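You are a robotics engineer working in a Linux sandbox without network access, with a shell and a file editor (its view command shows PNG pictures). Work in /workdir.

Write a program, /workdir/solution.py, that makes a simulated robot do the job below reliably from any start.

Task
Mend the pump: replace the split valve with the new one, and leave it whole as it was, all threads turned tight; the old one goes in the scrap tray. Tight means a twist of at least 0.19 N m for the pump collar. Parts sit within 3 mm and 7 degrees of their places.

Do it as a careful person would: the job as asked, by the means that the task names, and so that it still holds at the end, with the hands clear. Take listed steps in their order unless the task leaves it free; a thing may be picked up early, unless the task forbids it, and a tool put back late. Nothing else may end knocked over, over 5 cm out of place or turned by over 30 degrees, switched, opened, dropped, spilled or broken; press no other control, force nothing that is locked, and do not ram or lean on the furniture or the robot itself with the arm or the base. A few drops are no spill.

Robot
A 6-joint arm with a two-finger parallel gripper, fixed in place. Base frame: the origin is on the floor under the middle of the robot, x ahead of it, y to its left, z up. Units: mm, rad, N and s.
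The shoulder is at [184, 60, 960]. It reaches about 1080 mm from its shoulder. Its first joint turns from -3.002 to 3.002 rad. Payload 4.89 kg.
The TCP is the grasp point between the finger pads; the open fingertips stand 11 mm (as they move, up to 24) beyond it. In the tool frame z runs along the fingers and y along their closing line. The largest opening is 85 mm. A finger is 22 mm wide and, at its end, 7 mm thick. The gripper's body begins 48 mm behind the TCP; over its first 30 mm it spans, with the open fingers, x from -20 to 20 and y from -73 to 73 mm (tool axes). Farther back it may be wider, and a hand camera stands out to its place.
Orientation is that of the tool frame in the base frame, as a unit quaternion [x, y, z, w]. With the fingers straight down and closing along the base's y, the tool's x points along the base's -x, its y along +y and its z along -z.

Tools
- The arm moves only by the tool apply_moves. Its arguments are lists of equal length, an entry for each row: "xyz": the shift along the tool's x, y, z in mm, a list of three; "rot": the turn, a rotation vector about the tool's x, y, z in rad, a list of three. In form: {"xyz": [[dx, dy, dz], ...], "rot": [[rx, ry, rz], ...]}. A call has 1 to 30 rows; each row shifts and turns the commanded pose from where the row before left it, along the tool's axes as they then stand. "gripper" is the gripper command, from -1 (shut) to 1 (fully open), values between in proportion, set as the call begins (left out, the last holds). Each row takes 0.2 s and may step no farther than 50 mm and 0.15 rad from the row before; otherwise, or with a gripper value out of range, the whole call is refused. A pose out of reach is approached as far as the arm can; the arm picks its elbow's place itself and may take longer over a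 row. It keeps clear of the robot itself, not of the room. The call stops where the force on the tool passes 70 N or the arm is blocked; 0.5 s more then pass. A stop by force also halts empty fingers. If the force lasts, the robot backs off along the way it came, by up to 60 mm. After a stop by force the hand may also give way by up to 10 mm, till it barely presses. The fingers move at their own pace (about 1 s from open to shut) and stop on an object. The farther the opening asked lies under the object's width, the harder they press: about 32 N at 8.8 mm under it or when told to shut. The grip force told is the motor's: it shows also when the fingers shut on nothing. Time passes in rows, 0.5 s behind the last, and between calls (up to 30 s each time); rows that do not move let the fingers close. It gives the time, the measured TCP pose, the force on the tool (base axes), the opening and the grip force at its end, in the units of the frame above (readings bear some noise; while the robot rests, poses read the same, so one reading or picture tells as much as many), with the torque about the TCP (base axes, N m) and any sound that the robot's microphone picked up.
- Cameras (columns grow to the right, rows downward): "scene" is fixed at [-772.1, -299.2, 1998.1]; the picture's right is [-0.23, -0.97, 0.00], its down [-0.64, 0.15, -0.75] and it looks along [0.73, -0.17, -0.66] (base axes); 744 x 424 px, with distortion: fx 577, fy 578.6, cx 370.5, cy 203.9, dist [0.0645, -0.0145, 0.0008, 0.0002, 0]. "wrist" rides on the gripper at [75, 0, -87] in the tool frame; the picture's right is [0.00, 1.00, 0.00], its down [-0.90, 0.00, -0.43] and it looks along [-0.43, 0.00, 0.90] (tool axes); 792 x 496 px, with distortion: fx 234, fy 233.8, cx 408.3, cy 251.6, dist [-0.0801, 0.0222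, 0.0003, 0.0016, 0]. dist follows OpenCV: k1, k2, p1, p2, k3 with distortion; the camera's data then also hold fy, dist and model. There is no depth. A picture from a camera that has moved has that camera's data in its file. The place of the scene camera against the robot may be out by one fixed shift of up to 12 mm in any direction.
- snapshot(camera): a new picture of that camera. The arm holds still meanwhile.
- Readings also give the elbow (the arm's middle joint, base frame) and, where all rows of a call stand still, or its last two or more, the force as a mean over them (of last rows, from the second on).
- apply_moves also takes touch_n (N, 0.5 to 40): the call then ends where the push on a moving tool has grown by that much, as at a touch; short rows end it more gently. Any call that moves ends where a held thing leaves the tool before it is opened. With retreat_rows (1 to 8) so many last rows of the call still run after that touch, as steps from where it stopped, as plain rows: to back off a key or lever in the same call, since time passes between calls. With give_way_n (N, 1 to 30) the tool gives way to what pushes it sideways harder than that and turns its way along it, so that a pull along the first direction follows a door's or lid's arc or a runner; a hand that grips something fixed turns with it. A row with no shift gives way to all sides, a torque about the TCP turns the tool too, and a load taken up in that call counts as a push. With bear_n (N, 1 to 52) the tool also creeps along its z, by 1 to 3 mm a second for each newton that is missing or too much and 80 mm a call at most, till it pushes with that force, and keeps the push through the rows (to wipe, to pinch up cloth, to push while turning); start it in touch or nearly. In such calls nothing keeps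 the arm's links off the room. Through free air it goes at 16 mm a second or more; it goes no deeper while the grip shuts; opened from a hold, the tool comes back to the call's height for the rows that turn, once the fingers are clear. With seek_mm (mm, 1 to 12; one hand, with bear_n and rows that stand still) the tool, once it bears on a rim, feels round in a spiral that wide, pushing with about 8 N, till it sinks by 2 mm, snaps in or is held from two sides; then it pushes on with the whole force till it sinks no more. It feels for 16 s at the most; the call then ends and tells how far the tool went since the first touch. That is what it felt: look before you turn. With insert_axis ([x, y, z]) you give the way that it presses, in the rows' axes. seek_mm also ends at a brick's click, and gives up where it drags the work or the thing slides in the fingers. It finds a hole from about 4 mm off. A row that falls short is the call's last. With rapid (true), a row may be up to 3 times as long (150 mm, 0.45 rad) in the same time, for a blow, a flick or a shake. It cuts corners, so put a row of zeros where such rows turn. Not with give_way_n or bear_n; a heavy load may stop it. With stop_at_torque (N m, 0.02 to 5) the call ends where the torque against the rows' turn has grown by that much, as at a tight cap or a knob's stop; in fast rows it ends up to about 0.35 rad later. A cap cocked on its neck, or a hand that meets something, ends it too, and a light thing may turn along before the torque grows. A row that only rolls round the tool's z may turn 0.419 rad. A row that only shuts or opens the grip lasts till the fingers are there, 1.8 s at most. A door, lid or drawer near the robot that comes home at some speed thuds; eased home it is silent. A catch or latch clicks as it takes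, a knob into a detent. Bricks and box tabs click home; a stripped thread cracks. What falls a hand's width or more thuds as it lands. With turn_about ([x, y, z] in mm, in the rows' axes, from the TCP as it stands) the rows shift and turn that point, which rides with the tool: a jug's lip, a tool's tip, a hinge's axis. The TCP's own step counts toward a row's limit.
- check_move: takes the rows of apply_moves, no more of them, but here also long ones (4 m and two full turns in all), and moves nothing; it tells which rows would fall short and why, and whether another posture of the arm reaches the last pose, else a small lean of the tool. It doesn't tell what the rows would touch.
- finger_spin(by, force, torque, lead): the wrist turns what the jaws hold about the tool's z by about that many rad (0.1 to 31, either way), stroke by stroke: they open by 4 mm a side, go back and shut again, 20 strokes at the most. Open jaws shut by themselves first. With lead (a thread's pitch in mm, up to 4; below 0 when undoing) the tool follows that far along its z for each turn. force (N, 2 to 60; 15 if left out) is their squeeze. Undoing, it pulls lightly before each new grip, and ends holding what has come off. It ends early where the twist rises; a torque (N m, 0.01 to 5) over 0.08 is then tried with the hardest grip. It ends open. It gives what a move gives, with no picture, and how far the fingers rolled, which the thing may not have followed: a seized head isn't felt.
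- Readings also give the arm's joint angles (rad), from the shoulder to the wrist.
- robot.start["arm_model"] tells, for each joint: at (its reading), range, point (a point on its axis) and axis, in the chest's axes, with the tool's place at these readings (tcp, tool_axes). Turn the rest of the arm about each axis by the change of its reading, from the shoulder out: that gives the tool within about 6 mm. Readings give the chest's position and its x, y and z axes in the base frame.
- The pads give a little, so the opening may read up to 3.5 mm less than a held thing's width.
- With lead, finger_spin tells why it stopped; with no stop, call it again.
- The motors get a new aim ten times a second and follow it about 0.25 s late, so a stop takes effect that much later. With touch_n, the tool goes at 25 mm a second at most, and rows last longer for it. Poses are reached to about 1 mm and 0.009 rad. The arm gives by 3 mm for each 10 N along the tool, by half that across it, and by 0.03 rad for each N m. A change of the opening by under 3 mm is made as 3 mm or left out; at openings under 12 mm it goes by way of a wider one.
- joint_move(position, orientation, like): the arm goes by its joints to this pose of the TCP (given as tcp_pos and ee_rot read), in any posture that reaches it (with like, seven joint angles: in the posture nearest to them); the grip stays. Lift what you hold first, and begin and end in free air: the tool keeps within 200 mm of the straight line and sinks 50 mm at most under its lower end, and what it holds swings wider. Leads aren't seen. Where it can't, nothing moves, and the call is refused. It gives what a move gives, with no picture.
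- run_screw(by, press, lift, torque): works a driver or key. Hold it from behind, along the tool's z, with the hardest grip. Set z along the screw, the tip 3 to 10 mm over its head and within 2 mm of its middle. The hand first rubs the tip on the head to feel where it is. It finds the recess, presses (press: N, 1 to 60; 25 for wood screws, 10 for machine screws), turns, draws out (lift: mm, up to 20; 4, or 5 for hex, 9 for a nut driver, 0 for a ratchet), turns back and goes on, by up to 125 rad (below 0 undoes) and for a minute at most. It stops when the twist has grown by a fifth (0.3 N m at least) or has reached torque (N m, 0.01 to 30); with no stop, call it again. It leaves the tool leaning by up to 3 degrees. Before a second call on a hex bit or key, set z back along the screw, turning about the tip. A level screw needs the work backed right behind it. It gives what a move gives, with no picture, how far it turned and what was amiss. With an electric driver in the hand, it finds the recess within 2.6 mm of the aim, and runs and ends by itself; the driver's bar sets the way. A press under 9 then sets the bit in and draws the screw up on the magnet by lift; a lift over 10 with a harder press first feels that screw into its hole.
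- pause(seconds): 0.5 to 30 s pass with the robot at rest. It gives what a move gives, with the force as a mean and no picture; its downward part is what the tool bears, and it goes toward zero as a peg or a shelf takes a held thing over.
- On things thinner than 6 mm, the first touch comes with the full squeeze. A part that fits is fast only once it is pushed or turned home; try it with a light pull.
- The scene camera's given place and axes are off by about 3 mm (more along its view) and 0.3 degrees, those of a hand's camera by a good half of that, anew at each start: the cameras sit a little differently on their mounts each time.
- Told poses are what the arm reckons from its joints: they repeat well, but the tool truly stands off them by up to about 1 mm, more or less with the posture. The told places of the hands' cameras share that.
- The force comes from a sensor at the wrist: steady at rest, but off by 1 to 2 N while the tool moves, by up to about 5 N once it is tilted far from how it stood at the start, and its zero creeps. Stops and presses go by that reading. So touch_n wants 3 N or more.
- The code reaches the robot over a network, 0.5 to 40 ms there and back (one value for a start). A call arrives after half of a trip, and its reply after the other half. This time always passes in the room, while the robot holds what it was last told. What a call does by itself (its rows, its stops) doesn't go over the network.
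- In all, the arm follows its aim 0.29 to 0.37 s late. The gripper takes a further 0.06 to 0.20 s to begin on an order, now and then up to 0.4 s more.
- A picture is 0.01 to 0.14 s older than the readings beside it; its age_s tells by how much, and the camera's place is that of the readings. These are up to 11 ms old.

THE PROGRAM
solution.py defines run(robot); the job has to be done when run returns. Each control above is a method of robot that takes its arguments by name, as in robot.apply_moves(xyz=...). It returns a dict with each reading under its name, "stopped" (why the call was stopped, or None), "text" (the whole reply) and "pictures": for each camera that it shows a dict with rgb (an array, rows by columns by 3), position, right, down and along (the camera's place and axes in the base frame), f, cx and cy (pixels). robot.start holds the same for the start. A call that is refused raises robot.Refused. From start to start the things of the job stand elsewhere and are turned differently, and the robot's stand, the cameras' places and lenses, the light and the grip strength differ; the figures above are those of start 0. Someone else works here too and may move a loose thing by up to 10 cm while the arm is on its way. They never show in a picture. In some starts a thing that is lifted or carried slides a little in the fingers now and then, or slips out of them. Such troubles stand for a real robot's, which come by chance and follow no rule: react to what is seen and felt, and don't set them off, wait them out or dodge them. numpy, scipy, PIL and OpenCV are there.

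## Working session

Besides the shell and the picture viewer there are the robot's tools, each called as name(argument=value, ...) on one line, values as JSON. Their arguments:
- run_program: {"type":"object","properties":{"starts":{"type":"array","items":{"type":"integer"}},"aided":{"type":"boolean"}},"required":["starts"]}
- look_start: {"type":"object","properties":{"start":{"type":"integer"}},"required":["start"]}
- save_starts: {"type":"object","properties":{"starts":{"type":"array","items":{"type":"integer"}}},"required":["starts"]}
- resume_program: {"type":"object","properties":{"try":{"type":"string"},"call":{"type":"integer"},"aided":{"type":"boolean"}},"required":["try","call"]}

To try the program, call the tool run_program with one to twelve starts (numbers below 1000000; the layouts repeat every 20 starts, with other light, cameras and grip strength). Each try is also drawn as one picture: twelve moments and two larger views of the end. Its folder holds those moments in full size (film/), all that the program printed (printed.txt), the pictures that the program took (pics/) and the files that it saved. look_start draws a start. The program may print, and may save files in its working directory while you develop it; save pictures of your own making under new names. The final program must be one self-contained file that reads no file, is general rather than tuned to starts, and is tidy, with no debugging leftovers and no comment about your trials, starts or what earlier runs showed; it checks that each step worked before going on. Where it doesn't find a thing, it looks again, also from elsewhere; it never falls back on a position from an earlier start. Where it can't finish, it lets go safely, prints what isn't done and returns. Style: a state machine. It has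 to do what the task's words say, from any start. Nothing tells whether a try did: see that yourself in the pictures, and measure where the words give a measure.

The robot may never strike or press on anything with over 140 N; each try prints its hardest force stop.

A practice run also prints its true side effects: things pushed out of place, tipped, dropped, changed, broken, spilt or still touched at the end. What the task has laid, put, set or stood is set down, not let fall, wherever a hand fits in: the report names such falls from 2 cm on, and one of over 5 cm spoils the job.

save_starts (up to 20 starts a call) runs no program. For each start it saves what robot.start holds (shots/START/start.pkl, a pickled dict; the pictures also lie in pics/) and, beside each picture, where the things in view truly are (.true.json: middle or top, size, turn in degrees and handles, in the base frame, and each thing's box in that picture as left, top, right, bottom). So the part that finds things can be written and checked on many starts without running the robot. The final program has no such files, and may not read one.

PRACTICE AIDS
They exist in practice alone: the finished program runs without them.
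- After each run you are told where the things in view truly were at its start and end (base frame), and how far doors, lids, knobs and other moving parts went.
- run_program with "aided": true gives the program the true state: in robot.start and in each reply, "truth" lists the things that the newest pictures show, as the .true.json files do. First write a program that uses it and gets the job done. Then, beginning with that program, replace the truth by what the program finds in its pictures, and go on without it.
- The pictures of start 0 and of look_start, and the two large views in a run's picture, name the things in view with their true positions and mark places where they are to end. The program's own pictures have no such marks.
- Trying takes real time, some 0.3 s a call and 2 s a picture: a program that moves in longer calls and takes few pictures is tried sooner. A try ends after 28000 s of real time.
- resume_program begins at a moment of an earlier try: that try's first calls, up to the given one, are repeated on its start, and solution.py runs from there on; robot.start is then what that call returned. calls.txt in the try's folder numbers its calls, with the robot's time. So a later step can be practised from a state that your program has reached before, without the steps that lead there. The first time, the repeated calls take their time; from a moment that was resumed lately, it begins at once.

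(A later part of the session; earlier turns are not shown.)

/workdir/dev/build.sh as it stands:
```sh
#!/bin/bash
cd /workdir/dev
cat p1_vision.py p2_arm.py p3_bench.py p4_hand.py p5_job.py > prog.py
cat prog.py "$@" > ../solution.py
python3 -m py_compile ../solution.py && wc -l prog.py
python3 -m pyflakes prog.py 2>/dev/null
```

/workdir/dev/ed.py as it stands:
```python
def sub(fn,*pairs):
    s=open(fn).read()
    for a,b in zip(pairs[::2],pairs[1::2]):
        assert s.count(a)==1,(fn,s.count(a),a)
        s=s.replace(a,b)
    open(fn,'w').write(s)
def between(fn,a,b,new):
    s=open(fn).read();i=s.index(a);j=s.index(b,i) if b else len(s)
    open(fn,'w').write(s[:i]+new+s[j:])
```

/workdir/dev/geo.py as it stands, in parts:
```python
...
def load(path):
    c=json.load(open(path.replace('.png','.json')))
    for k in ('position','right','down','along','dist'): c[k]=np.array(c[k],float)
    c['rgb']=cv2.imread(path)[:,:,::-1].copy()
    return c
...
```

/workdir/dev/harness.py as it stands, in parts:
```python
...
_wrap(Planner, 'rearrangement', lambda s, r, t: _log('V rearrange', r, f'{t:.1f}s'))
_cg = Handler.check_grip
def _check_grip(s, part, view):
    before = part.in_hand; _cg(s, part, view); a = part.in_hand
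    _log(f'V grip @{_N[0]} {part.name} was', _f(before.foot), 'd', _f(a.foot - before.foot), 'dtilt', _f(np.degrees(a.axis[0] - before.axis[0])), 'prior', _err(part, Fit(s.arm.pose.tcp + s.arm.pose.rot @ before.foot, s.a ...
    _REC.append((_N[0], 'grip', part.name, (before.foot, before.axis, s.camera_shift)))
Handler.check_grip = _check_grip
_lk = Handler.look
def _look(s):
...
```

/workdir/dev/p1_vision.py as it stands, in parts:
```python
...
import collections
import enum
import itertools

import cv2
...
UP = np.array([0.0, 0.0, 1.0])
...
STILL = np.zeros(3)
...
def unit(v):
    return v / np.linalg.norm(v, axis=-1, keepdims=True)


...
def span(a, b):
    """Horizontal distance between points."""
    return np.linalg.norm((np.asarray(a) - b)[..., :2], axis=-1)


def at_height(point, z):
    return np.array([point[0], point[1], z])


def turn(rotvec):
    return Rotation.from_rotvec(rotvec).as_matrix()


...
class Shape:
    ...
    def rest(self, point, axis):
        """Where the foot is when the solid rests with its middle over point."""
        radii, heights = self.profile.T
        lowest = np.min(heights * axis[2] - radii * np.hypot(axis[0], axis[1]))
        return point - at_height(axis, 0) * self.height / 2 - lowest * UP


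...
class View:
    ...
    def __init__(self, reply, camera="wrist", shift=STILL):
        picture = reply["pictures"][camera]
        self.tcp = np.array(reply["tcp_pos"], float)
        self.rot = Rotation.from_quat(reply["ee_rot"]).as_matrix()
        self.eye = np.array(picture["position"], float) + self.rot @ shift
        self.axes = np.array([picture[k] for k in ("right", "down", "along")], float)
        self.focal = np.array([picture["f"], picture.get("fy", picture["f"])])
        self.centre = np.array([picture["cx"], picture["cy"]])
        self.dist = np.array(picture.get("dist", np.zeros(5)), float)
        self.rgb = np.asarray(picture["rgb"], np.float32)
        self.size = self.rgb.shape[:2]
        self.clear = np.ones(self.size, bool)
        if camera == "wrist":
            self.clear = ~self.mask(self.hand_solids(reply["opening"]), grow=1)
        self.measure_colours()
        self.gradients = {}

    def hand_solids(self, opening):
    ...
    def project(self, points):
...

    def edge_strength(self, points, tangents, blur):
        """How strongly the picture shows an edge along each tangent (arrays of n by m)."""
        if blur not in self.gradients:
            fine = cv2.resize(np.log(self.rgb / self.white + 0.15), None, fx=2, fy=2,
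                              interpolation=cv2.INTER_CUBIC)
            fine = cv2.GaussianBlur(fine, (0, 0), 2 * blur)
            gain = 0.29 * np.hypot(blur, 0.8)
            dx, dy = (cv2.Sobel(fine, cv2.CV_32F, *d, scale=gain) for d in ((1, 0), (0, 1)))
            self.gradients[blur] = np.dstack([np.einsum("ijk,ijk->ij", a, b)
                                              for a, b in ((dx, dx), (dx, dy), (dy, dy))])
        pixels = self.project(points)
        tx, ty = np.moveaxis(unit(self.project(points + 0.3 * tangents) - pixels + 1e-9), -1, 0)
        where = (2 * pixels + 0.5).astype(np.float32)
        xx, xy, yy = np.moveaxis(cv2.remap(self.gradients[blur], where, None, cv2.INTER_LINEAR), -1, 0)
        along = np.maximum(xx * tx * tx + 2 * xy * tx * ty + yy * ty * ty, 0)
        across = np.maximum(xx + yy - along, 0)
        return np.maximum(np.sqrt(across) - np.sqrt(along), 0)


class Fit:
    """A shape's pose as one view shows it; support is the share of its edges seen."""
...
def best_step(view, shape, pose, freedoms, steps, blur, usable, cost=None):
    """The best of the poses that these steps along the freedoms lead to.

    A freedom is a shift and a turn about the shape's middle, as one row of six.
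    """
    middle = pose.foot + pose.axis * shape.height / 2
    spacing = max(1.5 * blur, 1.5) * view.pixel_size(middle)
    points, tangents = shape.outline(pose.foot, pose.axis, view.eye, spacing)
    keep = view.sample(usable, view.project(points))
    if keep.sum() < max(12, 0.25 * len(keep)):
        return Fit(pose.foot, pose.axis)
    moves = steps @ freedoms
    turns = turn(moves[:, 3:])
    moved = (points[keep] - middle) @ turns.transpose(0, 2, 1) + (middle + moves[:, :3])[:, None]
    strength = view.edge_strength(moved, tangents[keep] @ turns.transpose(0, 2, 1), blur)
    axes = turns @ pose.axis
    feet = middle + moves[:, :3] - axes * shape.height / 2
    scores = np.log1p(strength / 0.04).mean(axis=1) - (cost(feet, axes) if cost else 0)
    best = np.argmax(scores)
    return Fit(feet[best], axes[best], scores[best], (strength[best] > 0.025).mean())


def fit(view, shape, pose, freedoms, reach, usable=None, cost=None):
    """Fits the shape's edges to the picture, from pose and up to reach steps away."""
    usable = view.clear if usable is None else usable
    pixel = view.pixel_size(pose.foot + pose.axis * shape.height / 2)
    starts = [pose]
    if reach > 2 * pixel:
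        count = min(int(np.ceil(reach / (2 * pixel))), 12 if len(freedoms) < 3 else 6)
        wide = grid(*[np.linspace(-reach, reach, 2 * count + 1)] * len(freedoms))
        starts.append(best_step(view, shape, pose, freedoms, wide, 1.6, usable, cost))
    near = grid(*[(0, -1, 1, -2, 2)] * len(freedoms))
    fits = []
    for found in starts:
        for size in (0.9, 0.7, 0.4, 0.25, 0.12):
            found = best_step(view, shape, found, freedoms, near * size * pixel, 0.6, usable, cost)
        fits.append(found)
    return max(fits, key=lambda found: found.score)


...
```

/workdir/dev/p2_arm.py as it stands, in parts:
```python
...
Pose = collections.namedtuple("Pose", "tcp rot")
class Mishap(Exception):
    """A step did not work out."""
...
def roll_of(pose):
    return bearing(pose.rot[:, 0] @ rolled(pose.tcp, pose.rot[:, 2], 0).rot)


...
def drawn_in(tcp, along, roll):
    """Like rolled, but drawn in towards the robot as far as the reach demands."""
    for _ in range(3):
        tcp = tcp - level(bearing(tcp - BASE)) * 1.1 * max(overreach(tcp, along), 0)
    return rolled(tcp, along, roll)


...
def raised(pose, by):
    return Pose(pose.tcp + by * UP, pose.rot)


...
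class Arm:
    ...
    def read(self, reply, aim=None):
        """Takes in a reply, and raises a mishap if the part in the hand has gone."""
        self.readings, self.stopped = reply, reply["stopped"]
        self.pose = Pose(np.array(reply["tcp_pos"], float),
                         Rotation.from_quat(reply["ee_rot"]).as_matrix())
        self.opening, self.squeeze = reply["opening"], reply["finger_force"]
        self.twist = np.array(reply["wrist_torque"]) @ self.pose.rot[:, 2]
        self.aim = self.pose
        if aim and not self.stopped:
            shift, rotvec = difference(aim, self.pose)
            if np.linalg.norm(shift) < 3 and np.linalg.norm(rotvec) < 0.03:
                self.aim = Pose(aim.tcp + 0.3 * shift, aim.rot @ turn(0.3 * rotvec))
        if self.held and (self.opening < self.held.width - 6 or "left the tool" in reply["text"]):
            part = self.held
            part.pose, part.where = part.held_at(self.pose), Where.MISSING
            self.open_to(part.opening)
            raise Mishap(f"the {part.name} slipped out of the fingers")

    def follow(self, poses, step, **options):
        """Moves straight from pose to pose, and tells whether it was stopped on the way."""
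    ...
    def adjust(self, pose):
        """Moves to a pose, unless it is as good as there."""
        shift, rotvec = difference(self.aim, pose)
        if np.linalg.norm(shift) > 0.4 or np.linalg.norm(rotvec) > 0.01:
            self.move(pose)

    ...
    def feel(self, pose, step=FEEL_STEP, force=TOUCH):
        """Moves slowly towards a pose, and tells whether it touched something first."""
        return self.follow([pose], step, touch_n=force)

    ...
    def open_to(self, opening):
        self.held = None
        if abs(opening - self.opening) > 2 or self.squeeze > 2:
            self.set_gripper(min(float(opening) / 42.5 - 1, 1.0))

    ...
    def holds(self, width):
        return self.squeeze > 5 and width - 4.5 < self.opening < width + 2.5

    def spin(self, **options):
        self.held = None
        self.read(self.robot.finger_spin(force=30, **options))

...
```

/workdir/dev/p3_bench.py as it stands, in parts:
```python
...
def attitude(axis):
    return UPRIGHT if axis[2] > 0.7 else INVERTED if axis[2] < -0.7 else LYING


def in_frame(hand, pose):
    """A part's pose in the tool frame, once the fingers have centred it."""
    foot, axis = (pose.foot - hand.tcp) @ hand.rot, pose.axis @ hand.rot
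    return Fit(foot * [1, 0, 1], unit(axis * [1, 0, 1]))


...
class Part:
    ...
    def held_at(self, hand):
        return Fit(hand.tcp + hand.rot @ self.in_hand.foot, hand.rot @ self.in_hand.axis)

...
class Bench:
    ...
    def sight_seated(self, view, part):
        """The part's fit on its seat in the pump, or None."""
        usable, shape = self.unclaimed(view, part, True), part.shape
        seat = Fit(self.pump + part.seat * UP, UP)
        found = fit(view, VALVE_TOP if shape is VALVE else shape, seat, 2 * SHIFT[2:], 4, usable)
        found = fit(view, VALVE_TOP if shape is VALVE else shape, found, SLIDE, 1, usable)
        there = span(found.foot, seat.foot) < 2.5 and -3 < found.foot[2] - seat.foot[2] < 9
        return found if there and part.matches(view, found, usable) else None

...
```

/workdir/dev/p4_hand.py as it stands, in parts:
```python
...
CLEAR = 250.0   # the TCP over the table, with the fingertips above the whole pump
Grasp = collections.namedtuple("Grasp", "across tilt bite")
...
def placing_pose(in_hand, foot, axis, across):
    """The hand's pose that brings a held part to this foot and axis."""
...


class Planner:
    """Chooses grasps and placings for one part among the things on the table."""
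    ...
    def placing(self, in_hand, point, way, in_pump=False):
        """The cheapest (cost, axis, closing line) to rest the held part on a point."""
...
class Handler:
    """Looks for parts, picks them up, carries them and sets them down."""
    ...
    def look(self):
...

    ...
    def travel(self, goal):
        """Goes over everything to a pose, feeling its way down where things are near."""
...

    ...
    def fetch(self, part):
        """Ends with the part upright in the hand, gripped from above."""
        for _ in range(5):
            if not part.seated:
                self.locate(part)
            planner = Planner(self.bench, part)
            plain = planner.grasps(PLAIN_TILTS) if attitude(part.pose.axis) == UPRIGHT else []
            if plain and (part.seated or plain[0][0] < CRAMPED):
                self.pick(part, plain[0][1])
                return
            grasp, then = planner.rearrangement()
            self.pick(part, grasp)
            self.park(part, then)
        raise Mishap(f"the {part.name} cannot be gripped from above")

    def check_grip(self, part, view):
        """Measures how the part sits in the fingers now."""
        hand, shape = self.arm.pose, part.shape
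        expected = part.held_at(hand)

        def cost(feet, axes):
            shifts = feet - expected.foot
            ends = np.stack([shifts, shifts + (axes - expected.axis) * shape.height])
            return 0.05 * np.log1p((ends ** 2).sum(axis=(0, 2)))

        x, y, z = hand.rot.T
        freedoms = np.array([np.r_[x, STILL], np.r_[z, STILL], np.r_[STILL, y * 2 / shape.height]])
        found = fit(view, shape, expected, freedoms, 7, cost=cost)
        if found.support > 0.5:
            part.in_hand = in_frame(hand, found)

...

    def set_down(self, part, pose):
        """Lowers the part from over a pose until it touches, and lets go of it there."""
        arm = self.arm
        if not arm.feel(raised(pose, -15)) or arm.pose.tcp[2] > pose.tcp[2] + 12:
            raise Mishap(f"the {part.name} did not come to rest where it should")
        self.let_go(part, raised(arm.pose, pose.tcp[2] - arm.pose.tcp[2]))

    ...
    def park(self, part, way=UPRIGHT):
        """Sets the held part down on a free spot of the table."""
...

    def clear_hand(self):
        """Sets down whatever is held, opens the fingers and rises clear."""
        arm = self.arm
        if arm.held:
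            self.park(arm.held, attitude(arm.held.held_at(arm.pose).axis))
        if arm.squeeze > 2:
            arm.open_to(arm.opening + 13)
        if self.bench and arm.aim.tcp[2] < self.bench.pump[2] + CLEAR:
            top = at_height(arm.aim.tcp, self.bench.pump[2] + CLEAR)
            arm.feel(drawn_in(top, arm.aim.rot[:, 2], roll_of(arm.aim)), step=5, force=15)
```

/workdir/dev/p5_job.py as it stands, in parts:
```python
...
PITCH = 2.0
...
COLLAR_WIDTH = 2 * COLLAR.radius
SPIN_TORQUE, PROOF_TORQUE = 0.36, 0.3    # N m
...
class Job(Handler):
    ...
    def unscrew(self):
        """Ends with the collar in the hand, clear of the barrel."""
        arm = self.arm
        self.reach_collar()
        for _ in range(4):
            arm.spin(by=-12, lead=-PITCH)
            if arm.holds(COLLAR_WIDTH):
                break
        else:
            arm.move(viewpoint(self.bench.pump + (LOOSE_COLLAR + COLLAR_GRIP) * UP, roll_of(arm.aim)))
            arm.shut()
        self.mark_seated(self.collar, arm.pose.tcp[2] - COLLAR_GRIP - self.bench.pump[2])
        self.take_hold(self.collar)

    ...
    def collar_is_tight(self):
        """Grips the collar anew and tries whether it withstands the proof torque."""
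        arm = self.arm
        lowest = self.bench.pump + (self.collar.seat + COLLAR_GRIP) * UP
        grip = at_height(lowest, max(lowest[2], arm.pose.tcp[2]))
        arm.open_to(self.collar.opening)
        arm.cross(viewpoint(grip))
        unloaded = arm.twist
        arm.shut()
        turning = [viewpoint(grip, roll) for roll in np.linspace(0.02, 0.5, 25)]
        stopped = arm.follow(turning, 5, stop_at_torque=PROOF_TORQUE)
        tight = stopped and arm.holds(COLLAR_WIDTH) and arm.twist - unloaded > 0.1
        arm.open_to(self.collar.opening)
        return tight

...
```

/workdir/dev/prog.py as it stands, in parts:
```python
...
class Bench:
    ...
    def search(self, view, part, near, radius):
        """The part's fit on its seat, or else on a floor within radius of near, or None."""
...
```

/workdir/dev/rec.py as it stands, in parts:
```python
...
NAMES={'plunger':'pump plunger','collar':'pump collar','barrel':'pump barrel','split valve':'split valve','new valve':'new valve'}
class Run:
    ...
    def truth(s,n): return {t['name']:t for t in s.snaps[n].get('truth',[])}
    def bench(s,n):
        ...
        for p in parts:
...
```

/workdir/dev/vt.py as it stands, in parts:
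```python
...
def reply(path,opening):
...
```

View /workdir/pics/a.png

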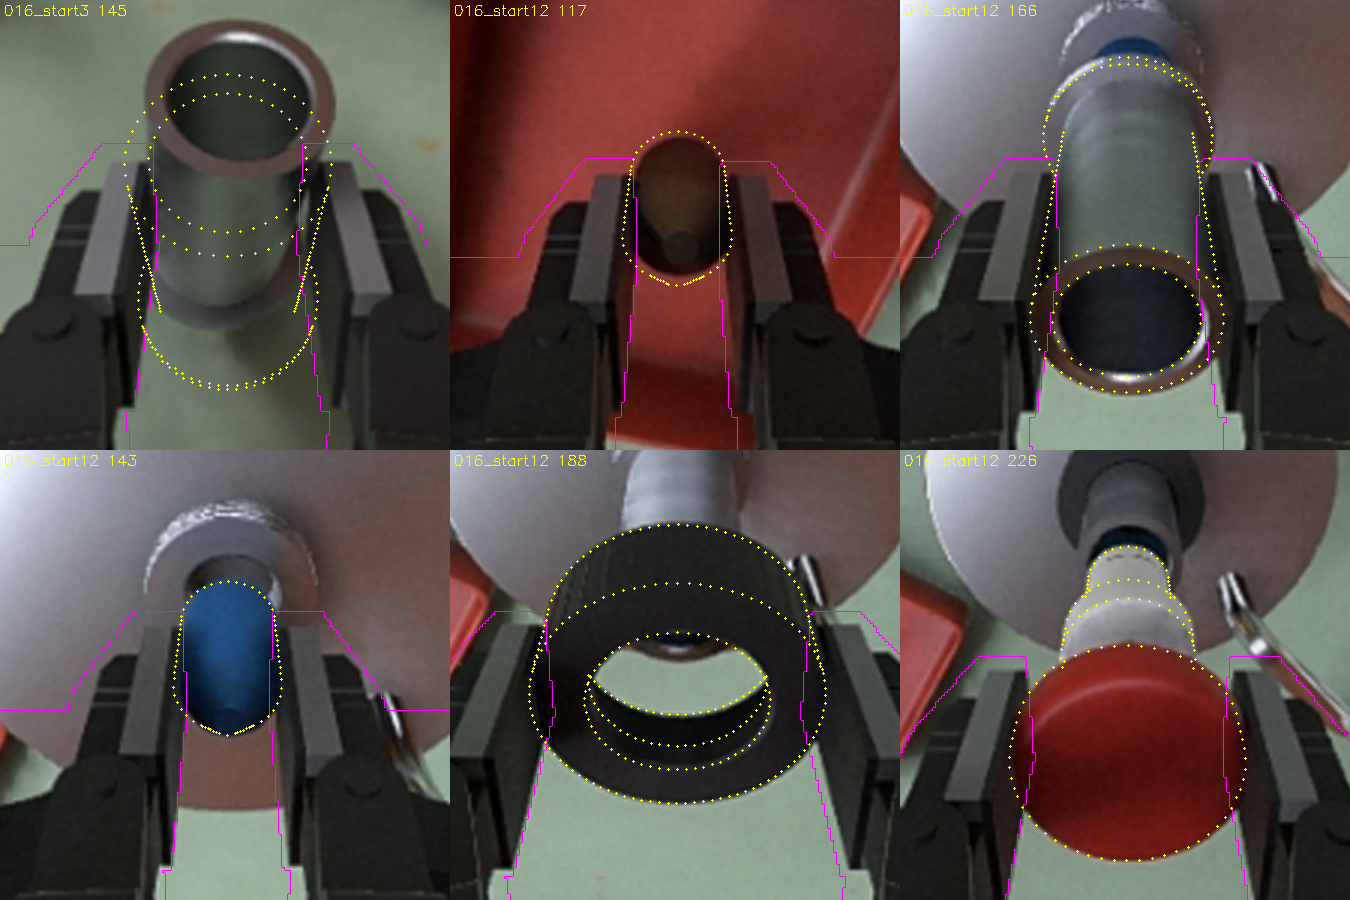

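```bash
cd /workdir/dev; cat > e9.py <<'E'
from ed import *
sub('p1_vision.py','count = min(int(np.ceil(reach / (2 * pixel))), 12 if len(freedoms) < 3 else 6)','count = min(int(np.ceil(reach / (2 * pixel))), 12)')
between('p4_hand.py','    def check_grip(','    def set_down(','''    def has_slid(self, part, view):
        """Whether the part has slid in the fingers; if so, measures how it sits now."""
        hand, shape = self.arm.pose, part.shape
        expected = part.held_at(hand)

        def slide(feet, axes):
            shifts = feet - expected.foot
            ends = np.stack([shifts, shifts + (axes - expected.axis) * shape.height])
            return np.linalg.norm(ends, axis=-1).max(axis=0)

        x, y, z = hand.rot.T
        freedoms = np.array([np.r_[x, STILL], np.r_[z, STILL], np.r_[STILL, y * 1.2 / shape.height]])
        found = fit(view, shape, expected, freedoms, 15,
                    cost=lambda feet, axes: 0.06 * np.log1p(slide(feet, axes) ** 2))
        if found.support < 0.5 or slide(found.foot, found.axis) < 3:
            return False
        part.in_hand = in_frame(hand, found)
        return True

    def bring(self, part, point, way, hover, in_pump=False):
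        """Carries the part to hover over a point; returns the pose that rests it there."""
        cost, axis, across = Planner(self.bench, part).placing(part.in_hand, point, way, in_pump)
        if not np.isfinite(cost):
            raise Mishap(f"the {part.name} cannot be brought to its place")
        foot = part.shape.rest(point, axis)
        self.travel(raised(placing_pose(part.in_hand, foot, axis, across), hover))
        view = self.look()
        if self.has_slid(part, view) and in_pump:
            raise Mishap(f"the {part.name} has slid in the fingers")
        pose = placing_pose(part.in_hand, foot, axis, across)
        self.arm.adjust(raised(pose, hover))
        return pose, view

''')
sub('p4_hand.py','arm.pose.tcp[2] > pose.tcp[2] + 12:','arm.pose.tcp[2] > pose.tcp[2] + 17:')
between('p4_hand.py','    def clear_hand(',None,'''    def rise(self, height):
        """Feels its way up until the TCP is at least this high over the table."""
        aim, z = self.arm.aim, self.bench.pump[2] + height
        if aim.tcp[2] < z:
            self.arm.feel(drawn_in(at_height(aim.tcp, z), aim.rot[:, 2], roll_of(aim)), step=5, force=15)

    def clear_hand(self):
        """Sets down whatever is held, opens the fingers and rises clear."""
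        arm = self.arm
        if arm.held:
            self.rise(CLEAR)
            self.park(arm.held, attitude(arm.held.held_at(arm.pose).axis))
        if arm.squeeze > 2:
            arm.open_to(arm.opening + 13)
        if self.bench:
            self.rise(CLEAR)
''')
sub('p3_bench.py','span(found.foot, seat.foot) < 2.5','span(found.foot, seat.foot) < 3.5')
sub('p2_arm.py','''        self.twist = np.array(reply["wrist_torque"]) @ self.pose.rot[:, 2]
''','')
sub('p5_job.py','''        unloaded = arm.twist
''','','''        stopped = arm.follow(turning, 5, stop_at_torque=PROOF_TORQUE)
        tight = stopped and arm.holds(COLLAR_WIDTH) and arm.twist - unloaded > 0.1
''','''        tight = arm.follow(turning, 5, stop_at_torque=PROOF_TORQUE) and "torque grew" in arm.stopped
''','''        for _ in range(4):
            arm.spin(by=24, lead=PITCH, torque=SPIN_TORQUE)
            if self.collar_is_tight():
''','''        for _ in range(5):
            arm.spin(by=24, lead=PITCH, torque=SPIN_TORQUE)
            if "twist" in arm.readings["text"] and self.collar_is_tight():
''')
sub('harness.py','_cg = Handler.check_grip','_cg = Handler.has_slid','before = part.in_hand; _cg(s, part, view);','before = part.in_hand; r = _cg(s, part, view);',
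'''s.camera_shift)))
Handler.check_grip = _check_grip''','''s.camera_shift)))
    return r
Handler.has_slid = _check_grip''')
E
python3 e9.py; ./build.sh harness.py
cat > gt.py <<'E'
exec(open('rec.py').read())
import time,types
_fit=fit;L=[]
def fit(*a,**k):
    f=_fit(*a,**k);L.append(f);return f
out=collections.defaultdict(list)
for name in sys.argv[1:]:
  for d in sorted(glob.glob('/workdir/runs/'+name)):
    r=Run(d.split('/')[-1])
    for n,(pn,(f,a,sh)) in r.grips.items():
        v=r.view(n);b,ps=r.bench(n);p=ps[pn];p.in_hand=Fit(f,a);hand=Pose(v.tcp,v.rot);e=p.held_at(hand)
        h=Handler.__new__(Handler);h.arm=types.SimpleNamespace(pose=hand);s=h.has_slid(p,v);g=L[-1]
        t=r.truth(n).get(NAMES[pn]);H=33 if pn=='plunger' else p.shape.height/2
        mv=max(np.linalg.norm(g.foot-e.foot),np.linalg.norm(g.foot-e.foot+(g.axis-e.axis)*p.shape.height))
        out[pn].append((mv,g.support))
        pe=e.foot+e.axis*H-t['centre'] if t else 0*UP
        if s or np.linalg.norm(pe)>3.3 or g.support<0.6 or (t and t['tilt']>3 and t['tilt']<60): print(d[-11:],n,pn,s,'mv %.1f su %.2f'%(mv,g.support),'prior',np.round(pe,1),'now',t and np.round(g.foot+g.axis*H-t['centre'],1),'tilt',t and t['tilt'],round(np.degrees(np.arccos(g.axis[2]))))
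for k,v in out.items(): v=np.array(v);print(k,len(v),'mv',np.round(np.sort(v[:,0])[-5:],1),'su',np.round(np.sort(v[:,1])[:3],2))
E
python3 gt.py '016*' '015*'; python3 - <<'E'
import pickle
for r in pickle.load(open('/workdir/runs/016_start12/rec.pkl','rb')):
    if r[1]=='finger_spin': print(r[3]['stopped'],'|',[l for l in r[3]['text'].split('\n') if 'twist' in l or 'stop' in l])
E
```

```text
1515 prog.py
/016_start0 25 plunger False mv 0.1 su 0.89 prior [ 0.7 -1.1 -4.1] now [ 0.6 -1.1 -4.1] tilt 0 0
016_start12 117 split valve True mv 10.4 su 0.95 prior [ 1.5  0.7 -0.9] now [ 6.   3.3 -9.4] tilt 13 3
/016_start3 145 barrel True mv 18.4 su 0.74 prior [-12.6  -4.6   1.8] now [ 3.3 -0.4 -4.8] tilt 4 1
/015_start0 25 plunger False mv 0.1 su 0.89 prior [-0.4 -0.5 -4.3] now [-0.5 -0.5 -4.3] tilt 0 0
plunger 15 mv [0.6 0.7 0.7 0.7 0.8] su [0.75 0.76 0.85]
collar 17 mv [0.9 1.  1.1 1.3 1.7] su [0.84 0.84 0.84]
barrel 18 mv [ 0.9  1.1  2.   2.4 18.4] su [0.74 0.74 0.79]
split valve 9 mv [ 1.1  1.5  1.8  1.9 10.4] su [0.92 0.95 0.95]
new valve 7 mv [0.6 0.6 0.6 0.8 1.2] su [0.95 0.99 0.99]
None | []
it has come off its thread and is still held | ['stopped: it has come off its thread and is still held']
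None | []
the twist at the wrist rose to the torque asked for | ['stopped: the twist at the wrist rose to the torque asked for']
the twist at the wrist rose to the torque asked for | ['stopped: the twist at the wrist rose to the torque asked for']
```

```bash
cd /workdir/dev; python3 - <<'E'
from ed import *
sub('p4_hand.py','''        found = fit(view, shape, expected, freedoms, 15,
''','''        found = fit(view, shape, expected, freedoms, 15, usable=np.ones(view.size, bool),
''')
sub('p5_job.py','''if "twist" in arm.readings["text"] and self''','''if "twist" in str(arm.stopped) and self''')
E
./build.sh harness.py; python3 gt.py '016*' '015*'
```

```text
1515 prog.py
/016_start0 25 plunger False mv 0.1 su 0.91 prior [ 0.7 -1.1 -4.1] now [ 0.6 -1.1 -4.1] tilt 0 0
016_start12 117 split valve True mv 3.6 su 0.80 prior [ 1.5  0.7 -0.9] now [ 1.7  0.8 -3.1] tilt 13 10
/016_start3 145 barrel True mv 18.1 su 0.74 prior [-12.6  -4.6   1.8] now [ 2.9 -0.5 -5.6] tilt 4 1
/015_start0 25 plunger False mv 0.1 su 0.91 prior [-0.4 -0.5 -4.3] now [-0.5 -0.5 -4.3] tilt 0 0
plunger 15 mv [0.5 0.6 0.7 0.7 0.8] su [0.78 0.78 0.86]
collar 17 mv [1.  1.  1.3 1.4 1.7] su [0.79 0.8  0.82]
barrel 18 mv [ 0.6  0.9  1.1  1.7 18.1] su [0.73 0.74 0.77]
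split valve 9 mv [0.9 1.4 1.7 1.8 3.6] su [0.8  0.81 0.83]
new valve 7 mv [0.5 0.8 0.9 0.9 1. ] su [0.91 0.94 0.95]
```

```bash
cd /workdir/dev; sed -i 's/slide(found.foot, found.axis) < 3:/slide(found.foot, found.axis) < 2.5:/' p4_hand.py; ./build.sh harness.py
cat > sm.sh <<'E'
#!/bin/bash
# summary of a batch
for d in /workdir/runs/$1_start*; do echo "== ${d##*/}"; grep -E '^(M|V (tight F|collar h|rearr)|V .* NO )|seek|passed its limit|Traceback' $d/log.txt | sed -E 's/truetilt/tt/g; s/\{.bear_n.: 8, //; s/the tool went since the first touch//; s/Grasp.*tilt=/tilt=/; s/np.float64//' | cut -c1-${2:-130}; done
E
chmod +x sm.sh
```

```text
1515 prog.py
```

run_program(starts=[0,1,5,6,7,8,9,10], aided=true)

```text
start 0: the program did not end by itself; ended at 198 s after 43 calls; force stops 0; side effects: spump collar is still touched; picture: runs/017_start0/film.png
truly, at the start (base frame, mm): new valve middle [757.0, -648.0, 757.0], turned -104.0 degrees; pump barrel middle [520.0, -645.0, 869.0], turned 180.0 degrees; pump plunger middle [520.0, -645.0, 904.0], turned 180.0 degrees; pump collar middle [520.0, -645.0, 838.0], turned 180.0 degrees; plunger top middle [520.0, -645.0, 939.0], turned 180.0 degrees; spump scrap top [203.0, -638.0, 744.0], turned -164.0 degrees
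truly, at the end (base frame, mm): new valve middle [757.0, -648.0, 757.0], turned -104.0 degrees; pump plunger middle [337.0, -773.0, 773.0], turned 165.0 degrees; pump collar middle [344.0, -622.0, 774.0], turned -174.0 degrees; plunger top middle [337.0, -773.0, 808.0], turned 165.0 degrees; spump scrap top [203.0, -638.0, 744.0], turned -164.0 degrees; scrap tray middle [203.0, -638.0, 755.0], turned -164.0 degrees

start 1: the program ran to its end; ended at 554 s after 176 calls; force stops 0; side effects: none; picture: runs/017_start1/film.png
truly, at the start (base frame, mm): new valve middle [632.0, -470.0, 757.0], turned -155.0 degrees; pump barrel middle [570.0, -595.0, 869.0], turned 180.0 degrees; pump plunger middle [570.0, -595.0, 904.0], turned 180.0 degrees; pump collar middle [570.0, -595.0, 838.0], turned 180.0 degrees; plunger top middle [570.0, -595.0, 939.0], turned 180.0 degrees; spump scrap top [399.0, -704.0, 744.0], turned -171.0 degrees
truly, at the end (base frame, mm): pump barrel middle [570.0, -595.0, 869.0], turned 180.0 degrees; pump plunger middle [570.0, -595.0, 904.0], turned -180.0 degrees; pump collar middle [570.0, -595.0, 838.0], turned 175.0 degrees; plunger top middle [570.0, -595.0, 939.0], turned -180.0 degrees; split valve middle [398.0, -703.0, 761.0], turned 165.0 degrees; spump scrap top [399.0, -704.0, 744.0], turned -171.0 degrees; scrap tray middle [399.0, -704.0, 755.0], turned -171.0 degrees; plunger rest middle [840.0, -665.0, 754.0], turned 180.0 degrees; sauce pump leaflet middle [772.0, -882.0, 873.0], turned 177.0 degrees
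The pump is mended and the split valve is in the scrap tray.
calls 176 clock 553.8

start 5: the program did not end by itself; ended at 52 s after 25 calls; force stops 0; side effects: spump top is still touched; picture: runs/017_start5/film.png
truly, at the start (base frame, mm): new valve middle [624.0, -404.0, 757.0], turned 139.0 degrees; pump barrel middle [620.0, -595.0, 869.0], turned 180.0 degrees; pump plunger middle [620.0, -595.0, 904.0], turned 180.0 degrees; pump collar middle [620.0, -595.0, 838.0], turned 180.0 degrees; plunger top middle [620.0, -595.0, 939.0], turned 180.0 degrees; spump scrap top [390.0, -798.0, 744.0], turned 179.0 degrees
truly, at the end (base frame, mm): new valve middle [624.0, -404.0, 757.0], turned 139.0 degrees; pump barrel middle [620.0, -595.0, 869.0], turned 180.0 degrees; pump plunger middle [399.0, -595.0, 798.0], turned 165.0 degrees; pump collar middle [620.0, -595.0, 838.0], turned 180.0 degrees; plunger top middle [399.0, -595.0, 833.0], turned 165.0 degrees; scrap tray middle [390.0, -798.0, 755.0], turned 179.0 degrees

start 6: the program did not end by itself; ended at 50 s after 25 calls; force stops 0; side effects: spump top is still touched; picture: runs/017_start6/film.png
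truly, at the start (base frame, mm): new valve middle [549.0, 546.0, 757.0], turned -101.0 degrees; pump barrel middle [545.0, 370.0, 869.0], turned -90.0 degrees; pump plunger middle [545.0, 370.0, 904.0], turned -90.0 degrees; pump collar middle [545.0, 370.0, 838.0], turned -90.0 degrees; plunger top middle [545.0, 370.0, 939.0], turned -90.0 degrees; spump scrap top [650.0, 30.0, 744.0], turned -59.0 degrees; scrap tray middle [650.0, 30.0, 755.0], turned -59.0 degrees
truly, at the end (base frame, mm): new valve middle [549.0, 546.0, 757.0], turned -101.0 degrees; pump barrel middle [545.0, 370.0, 869.0], turned -90.0 degrees; pump plunger middle [717.0, 231.0, 798.0], turned -104.0 degrees; pump collar middle [545.0, 370.0, 838.0], turned -90.0 degrees; plunger top middle [717.0, 231.0, 833.0], turned -104.0 degrees; spump scrap top [650.0, 30.0, 744.0], turned -59.0 degrees; scrap tray middle [650.0, 30.0, 755.0], turned -59.0 degrees; plunger rest middle [615.0, 640.0, 754.0], turned -90.0 degrees

start 7: the program did not end by itself; ended at 54 s after 27 calls; force stops 0; side effects: spump top is still touched; picture: runs/017_start7/film.png
truly, at the start (base frame, mm): new valve middle [743.0, -543.0, 757.0], turned 129.0 degrees; pump barrel middle [570.0, -545.0, 869.0], turned 180.0 degrees; pump plunger middle [570.0, -545.0, 904.0], turned 180.0 degrees; pump collar middle [570.0, -545.0, 838.0], turned 180.0 degrees; plunger top middle [570.0, -545.0, 939.0], turned 180.0 degrees; spump scrap top [339.0, -684.0, 744.0], turned 175.0 degrees
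truly, at the end (base frame, mm): new valve middle [743.0, -543.0, 757.0], turned 129.0 degrees; pump barrel middle [570.0, -545.0, 869.0], turned 180.0 degrees; pump plunger middle [349.0, -517.0, 798.0], turned 165.0 degrees; pump collar middle [570.0, -545.0, 838.0], turned 180.0 degrees; plunger top middle [349.0, -517.0, 833.0], turned 165.0 degrees; spump scrap top [339.0, -684.0, 744.0], turned 175.0 degrees; scrap tray middle [339.0, -684.0, 755.0], turned 175.0 degrees

start 8: the program ran to its end; ended at 548 s after 182 calls; force stops 0; side effects: none; picture: runs/017_start8/film.png
truly, at the start (base frame, mm): new valve middle [770.0, -453.0, 757.0], turned 24.0 degrees; pump barrel middle [520.0, -495.0, 869.0], turned 180.0 degrees; pump plunger middle [520.0, -495.0, 904.0], turned 180.0 degrees; pump collar middle [520.0, -495.0, 838.0], turned 180.0 degrees; plunger top middle [520.0, -495.0, 939.0], turned 180.0 degrees; spump scrap top [222.0, -586.0, 744.0], turned -160.0 degrees
truly, at the end (base frame, mm): pump barrel middle [520.0, -496.0, 869.0], turned -180.0 degrees; pump plunger middle [520.0, -495.0, 904.0], turned -179.0 degrees; pump collar middle [520.0, -495.0, 838.0], turned 174.0 degrees; plunger top middle [520.0, -495.0, 939.0], turned -179.0 degrees; split valve middle [222.0, -583.0, 761.0], turned 165.0 degrees; spump scrap top [222.0, -586.0, 744.0], turned -160.0 degrees; plunger rest middle [790.0, -565.0, 754.0], turned 180.0 degrees; scrap tray middle [222.0, -586.0, 755.0], turned -160.0 degrees
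The pump is mended and the split valve is in the scrap tray.
calls 182 clock 547.5

start 9: the program ran to its end; ended at 629 s after 234 calls; force stops 0; side effects: none; picture: runs/017_start9/film.png
truly, at the start (base frame, mm): new valve middle [582.0, -372.0, 757.0], turned -95.0 degrees; pump barrel middle [520.0, -545.0, 869.0], turned 180.0 degrees; pump plunger middle [520.0, -545.0, 904.0], turned 180.0 degrees; pump collar middle [520.0, -545.0, 838.0], turned 180.0 degrees; plunger top middle [520.0, -545.0, 939.0], turned 180.0 degrees; spump scrap top [306.0, -493.0, 744.0], turned 151.0 degrees; scrap tray middle [306.0, -493.0, 755.0], turned 151.0 degrees
truly, at the end (base frame, mm): pump barrel middle [520.0, -545.0, 869.0], turned 164.0 degrees; pump plunger middle [520.0, -545.0, 904.0], turned -180.0 degrees; pump collar middle [520.0, -545.0, 838.0], turned -177.0 degrees; plunger top middle [520.0, -545.0, 939.0], turned -180.0 degrees; split valve middle [306.0, -492.0, 761.0], turned 135.0 degrees; spump scrap top [306.0, -493.0, 744.0], turned 151.0 degrees; scrap tray middle [306.0, -493.0, 755.0], turned 151.0 degrees; plunger rest middle [790.0, -615.0, 754.0], turned 180.0 degrees; sauce pump leaflet middle [779.0, -801.0, 873.0], turned 167.0 degrees
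Trying to lift the barrel off: the barrel slipped out of the fingers.
The pump is mended and the split valve is in the scrap tray.
calls 234 clock 628.9

start 10: the program ran to its end; ended at 533 s after 197 calls; force stops 0; side effects: none; picture: runs/017_start10/film.png
truly, at the start (base frame, mm): new valve middle [661.0, -622.0, 757.0], turned -40.0 degrees; pump barrel middle [520.0, -495.0, 869.0], turned 180.0 degrees; pump plunger middle [520.0, -495.0, 904.0], turned 180.0 degrees; pump collar middle [520.0, -495.0, 838.0], turned 180.0 degrees; plunger top middle [520.0, -495.0, 939.0], turned 180.0 degrees; spump scrap top [260.0, -579.0, 744.0], turned 150.0 degrees
truly, at the end (base frame, mm): pump barrel middle [520.0, -495.0, 869.0], turned 165.0 degrees; pump plunger middle [519.0, -495.0, 904.0], turned 180.0 degrees; pump collar middle [520.0, -495.0, 838.0], turned 178.0 degrees; plunger top middle [519.0, -495.0, 939.0], turned 180.0 degrees; split valve middle [259.0, -577.0, 761.0], turned 150.0 degrees; spump scrap top [260.0, -579.0, 744.0], turned 150.0 degrees; scrap tray middle [260.0, -579.0, 755.0], turned 150.0 degrees; plunger rest middle [790.0, -565.0, 754.0], turned 180.0 degrees
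Trying to lift the barrel off: the barrel slipped out of the fingers.
The pump is mended and the split valve is in the scrap tray.
calls 197 clock 533.4
```

```bash
cd /workdir; for s in 0 5 6 7; do tail -3 runs/017_start$s/log.txt | cut -c1-150; cat runs/017_start$s/printed.txt | tail -5; ls runs/017_start$s; done; free -g; nproc
```

```text
 40 t190 apply 2  (519.9 -645.2 947.2) j-2.57 F(0 -0 -1) Tz-0.01 op51.5 30.8
 41 t195 apply 22  (344.4 -623.0 946.6) j-0.30 F(0 -0 -1) Tz-0.01 op51.5 31.4
 42 t198 apply 9  (344.4 -622.3 792.0) j-0.30 F(0 -0 -0) Tz0.00 op51.5 30.3
calls.txt
film
film.png
log.txt
pics
printed.txt
solution.py
 22 t46 apply 2  (619.4 -594.0 1000.0) j0.07 F(-0 0 -1) Tz-0.01 op39.7 30.7
 23 t49 apply 14  (399.3 -593.4 999.7) j0.06 F(0 0 -0) Tz0.00 op39.7 30.6
 24 t52 apply 9  (399.5 -593.9 845.8) j0.06 F(-0 0 0) Tz0.03 op39.7 31.0
calls.txt
film
film.png
log.txt
pics
printed.txt
solution.py
 22 t44 apply 2  (545.1 370.8 1002.5) j-0.09 F(0 1 -1) Tz0.00 op39.6 35.9
 23 t47 apply 14  (717.6 231.4 1002.1) j-0.12 F(-1 0 -1) Tz0.00 op39.6 36.0
 24 t50 apply 9  (717.9 231.4 849.1) j-0.12 F(0 0 -0) Tz0.01 op39.6 36.4
calls.txt
film
film.png
log.txt
pics
printed.txt
solution.py
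 24 t48 apply 2  (569.2 -544.8 999.0) j0.04 F(-0 -0 -1) Tz-0.01 op39.6 33.4
 25 t52 apply 14  (349.3 -517.1 999.7) j0.02 F(0 -0 -0) Tz0.00 op39.6 34.0
 26 t54 apply 9  (348.8 -516.8 844.8) j0.02 F(0 -1 -0) Tz0.02 op39.6 34.3
calls.txt
film
film.png
log.txt
pics
printed.txt
solution.py
               total        used        free      shared  buff/cache   available
Mem:               3           0           3           0           0           3
Swap:              0           0           0
2
```

```bash
cd /workdir/dev; cat > mem.py <<'E'
exec(open('rec.py').read())
import resource,types,time,tracemalloc
r=Run('017_start1')
print('base MB',resource.getrusage(0).ru_maxrss//1024)
tracemalloc.start()
for n,(pn,(f,a,sh)) in list(r.grips.items())[:4]:
    v=r.view(n);b,ps=r.bench(n);p=ps[pn];p.in_hand=Fit(f,a)
    h=Handler.__new__(Handler);h.arm=types.SimpleNamespace(pose=Pose(v.tcp,v.rot));t=time.time();tracemalloc.reset_peak();h.has_slid(p,v)
    print(pn,'peak MB',tracemalloc.get_traced_memory()[1]>>20,'%.1fs'%(time.time()-t))
n=sorted(r.states)[3];v=r.view(n);b,ps=r.bench(n);tracemalloc.reset_peak();t=time.time();b.search(v,ps['barrel'],v.tcp,500);print('search',tracemalloc.get_traced_memory()[1]>>20,time.time()-t)
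print('rss',resource.getrusage(0).ru_maxrss//1024)
E
python3 mem.py
```

```text
base MB 87
plunger peak MB 693 1.6s
collar peak MB 1136 2.0s
barrel peak MB 984 1.6s
split valve peak MB 368 0.5s
search 145 5.54924750328064
rss 1264
```

```bash
cd /workdir/dev; cat > e9.py <<'E'
from ed import *
sub('p1_vision.py','import enum\n','import enum\nimport functools\n','''        self.gradients = {}
''','')
between('p1_vision.py','    def edge_strength(','        along = np.maximum(xx','''    @functools.lru_cache(maxsize=3)
    def gradients(self, blur):
        """The products xx, xy and yy of the log picture's slopes, at twice its resolution."""
        fine = cv2.resize(np.log(self.rgb / self.white + 0.15), None, fx=2, fy=2,
                          interpolation=cv2.INTER_CUBIC)
        fine = cv2.GaussianBlur(fine, (0, 0), 2 * blur)
        gain = 0.29 * np.hypot(blur, 0.8)
        dx, dy = (cv2.Sobel(fine, cv2.CV_32F, *d, scale=gain) for d in ((1, 0), (0, 1)))
        return np.dstack([np.einsum("ijk,ijk->ij", a, b) for a, b in ((dx, dx), (dx, dy), (dy, dy))])

    def edge_strength(self, points, tangents, blur):
        """How strongly the picture shows an edge along each tangent (arrays of n by m)."""
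        pixels = self.project(points)
        tx, ty = np.moveaxis(unit(self.project(points + 0.3 * tangents) - pixels + 1e-9), -1, 0)
        where = (2 * pixels + 0.5).astype(np.float32)
        xx, xy, yy = np.moveaxis(cv2.remap(self.gradients(blur), where, None, cv2.INTER_LINEAR), -1, 0)
''')
between('p1_vision.py','    moves = steps @ freedoms','def fit(view','''    points, tangents = points[keep] - middle, tangents[keep]
    fits = []
    for moves in np.array_split(steps @ freedoms, len(steps) // 150 + 1):
        turns = turn(-moves[:, 3:])    # transposed, to act on rows
        middles, axes = middle + moves[:, :3], pose.axis @ turns
        strength = view.edge_strength(points @ turns + middles[:, None], tangents @ turns, blur)
        feet = middles - axes * shape.height / 2
        scores = np.log1p(strength / 0.04).mean(axis=1) - (cost(feet, axes) if cost else 0)
        best = np.argmax(scores)
        fits.append(Fit(feet[best], axes[best], scores[best], (strength[best] > 0.025).mean()))
    return max(fits, key=lambda found: found.score)


''')
E
python3 e9.py; ./build.sh harness.py; python3 mem.py; python3 gt.py '017_start1' '017_start[89]' 017_start10 '016_start12'; ./sm.sh 017
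```

```text
1519 prog.py
base MB 88
plunger peak MB 125 0.8s
collar peak MB 173 1.2s
barrel peak MB 182 1.0s
split valve peak MB 179 0.5s
search 181 5.467979192733765
rss 292
/017_start9 26 plunger False mv 1.0 su 0.91 prior [ 0.7 -1.1 -3.5] now [ 0.6 -0.5 -2.8] tilt 0 0
/017_start9 97 barrel True mv 2.8 su 0.83 prior [0.7 0.5 0.6] now [1.5 0.7 0.3] tilt 1 3
016_start12 117 split valve True mv 3.6 su 0.80 prior [ 1.5  0.7 -0.9] now [ 1.7  0.8 -3.1] tilt 13 10
plunger 10 mv [0.7 0.7 0.8 0.9 1. ] su [0.78 0.86 0.87]
collar 10 mv [1.3 1.3 1.3 1.4 1.4] su [0.79 0.8  0.83]
barrel 12 mv [1.1 1.7 1.9 2.  2.8] su [0.78 0.79 0.79]
split valve 5 mv [1.2 1.3 1.5 1.9 3.6] su [0.79 0.8  0.88]
new valve 5 mv [0.3 0.4 0.5 0.7 0.8] su [0.94 0.95 0.95]
== 017_start0
== 017_start1
 97 t327 apply 5 'seek_mm': 4} (571.1 -594.6 864.5) j0.09 F(5 -15 6) Tz-0.09 op18.9 34.3 : [0.4, 0.4, 0.1]
V collar height 88.52
== 017_start10
M BARREL_OFF @57 the barrel slipped out of the fingers
 118 t332 apply 5 'seek_mm': 4} (518.6 -494.6 864.5) j0.01 F(0 -0 0) Tz0.00 op18.8 36.4 : [0.6, -1.5, 0.1] stopped in row 5: it sa
V collar height 88.32
== 017_start5
== 017_start6
== 017_start7
== 017_start8
V collar height 88.62
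== 017_start9
M BARREL_OFF @57 the barrel slipped out of the fingers
V rearrange (tilt=0.1, bite=12), 'lying') 2.1s
V rearrange (tilt=0.96, bite=(9.545048185889978)), 'upright') 1.5s
V collar height 88.22
```

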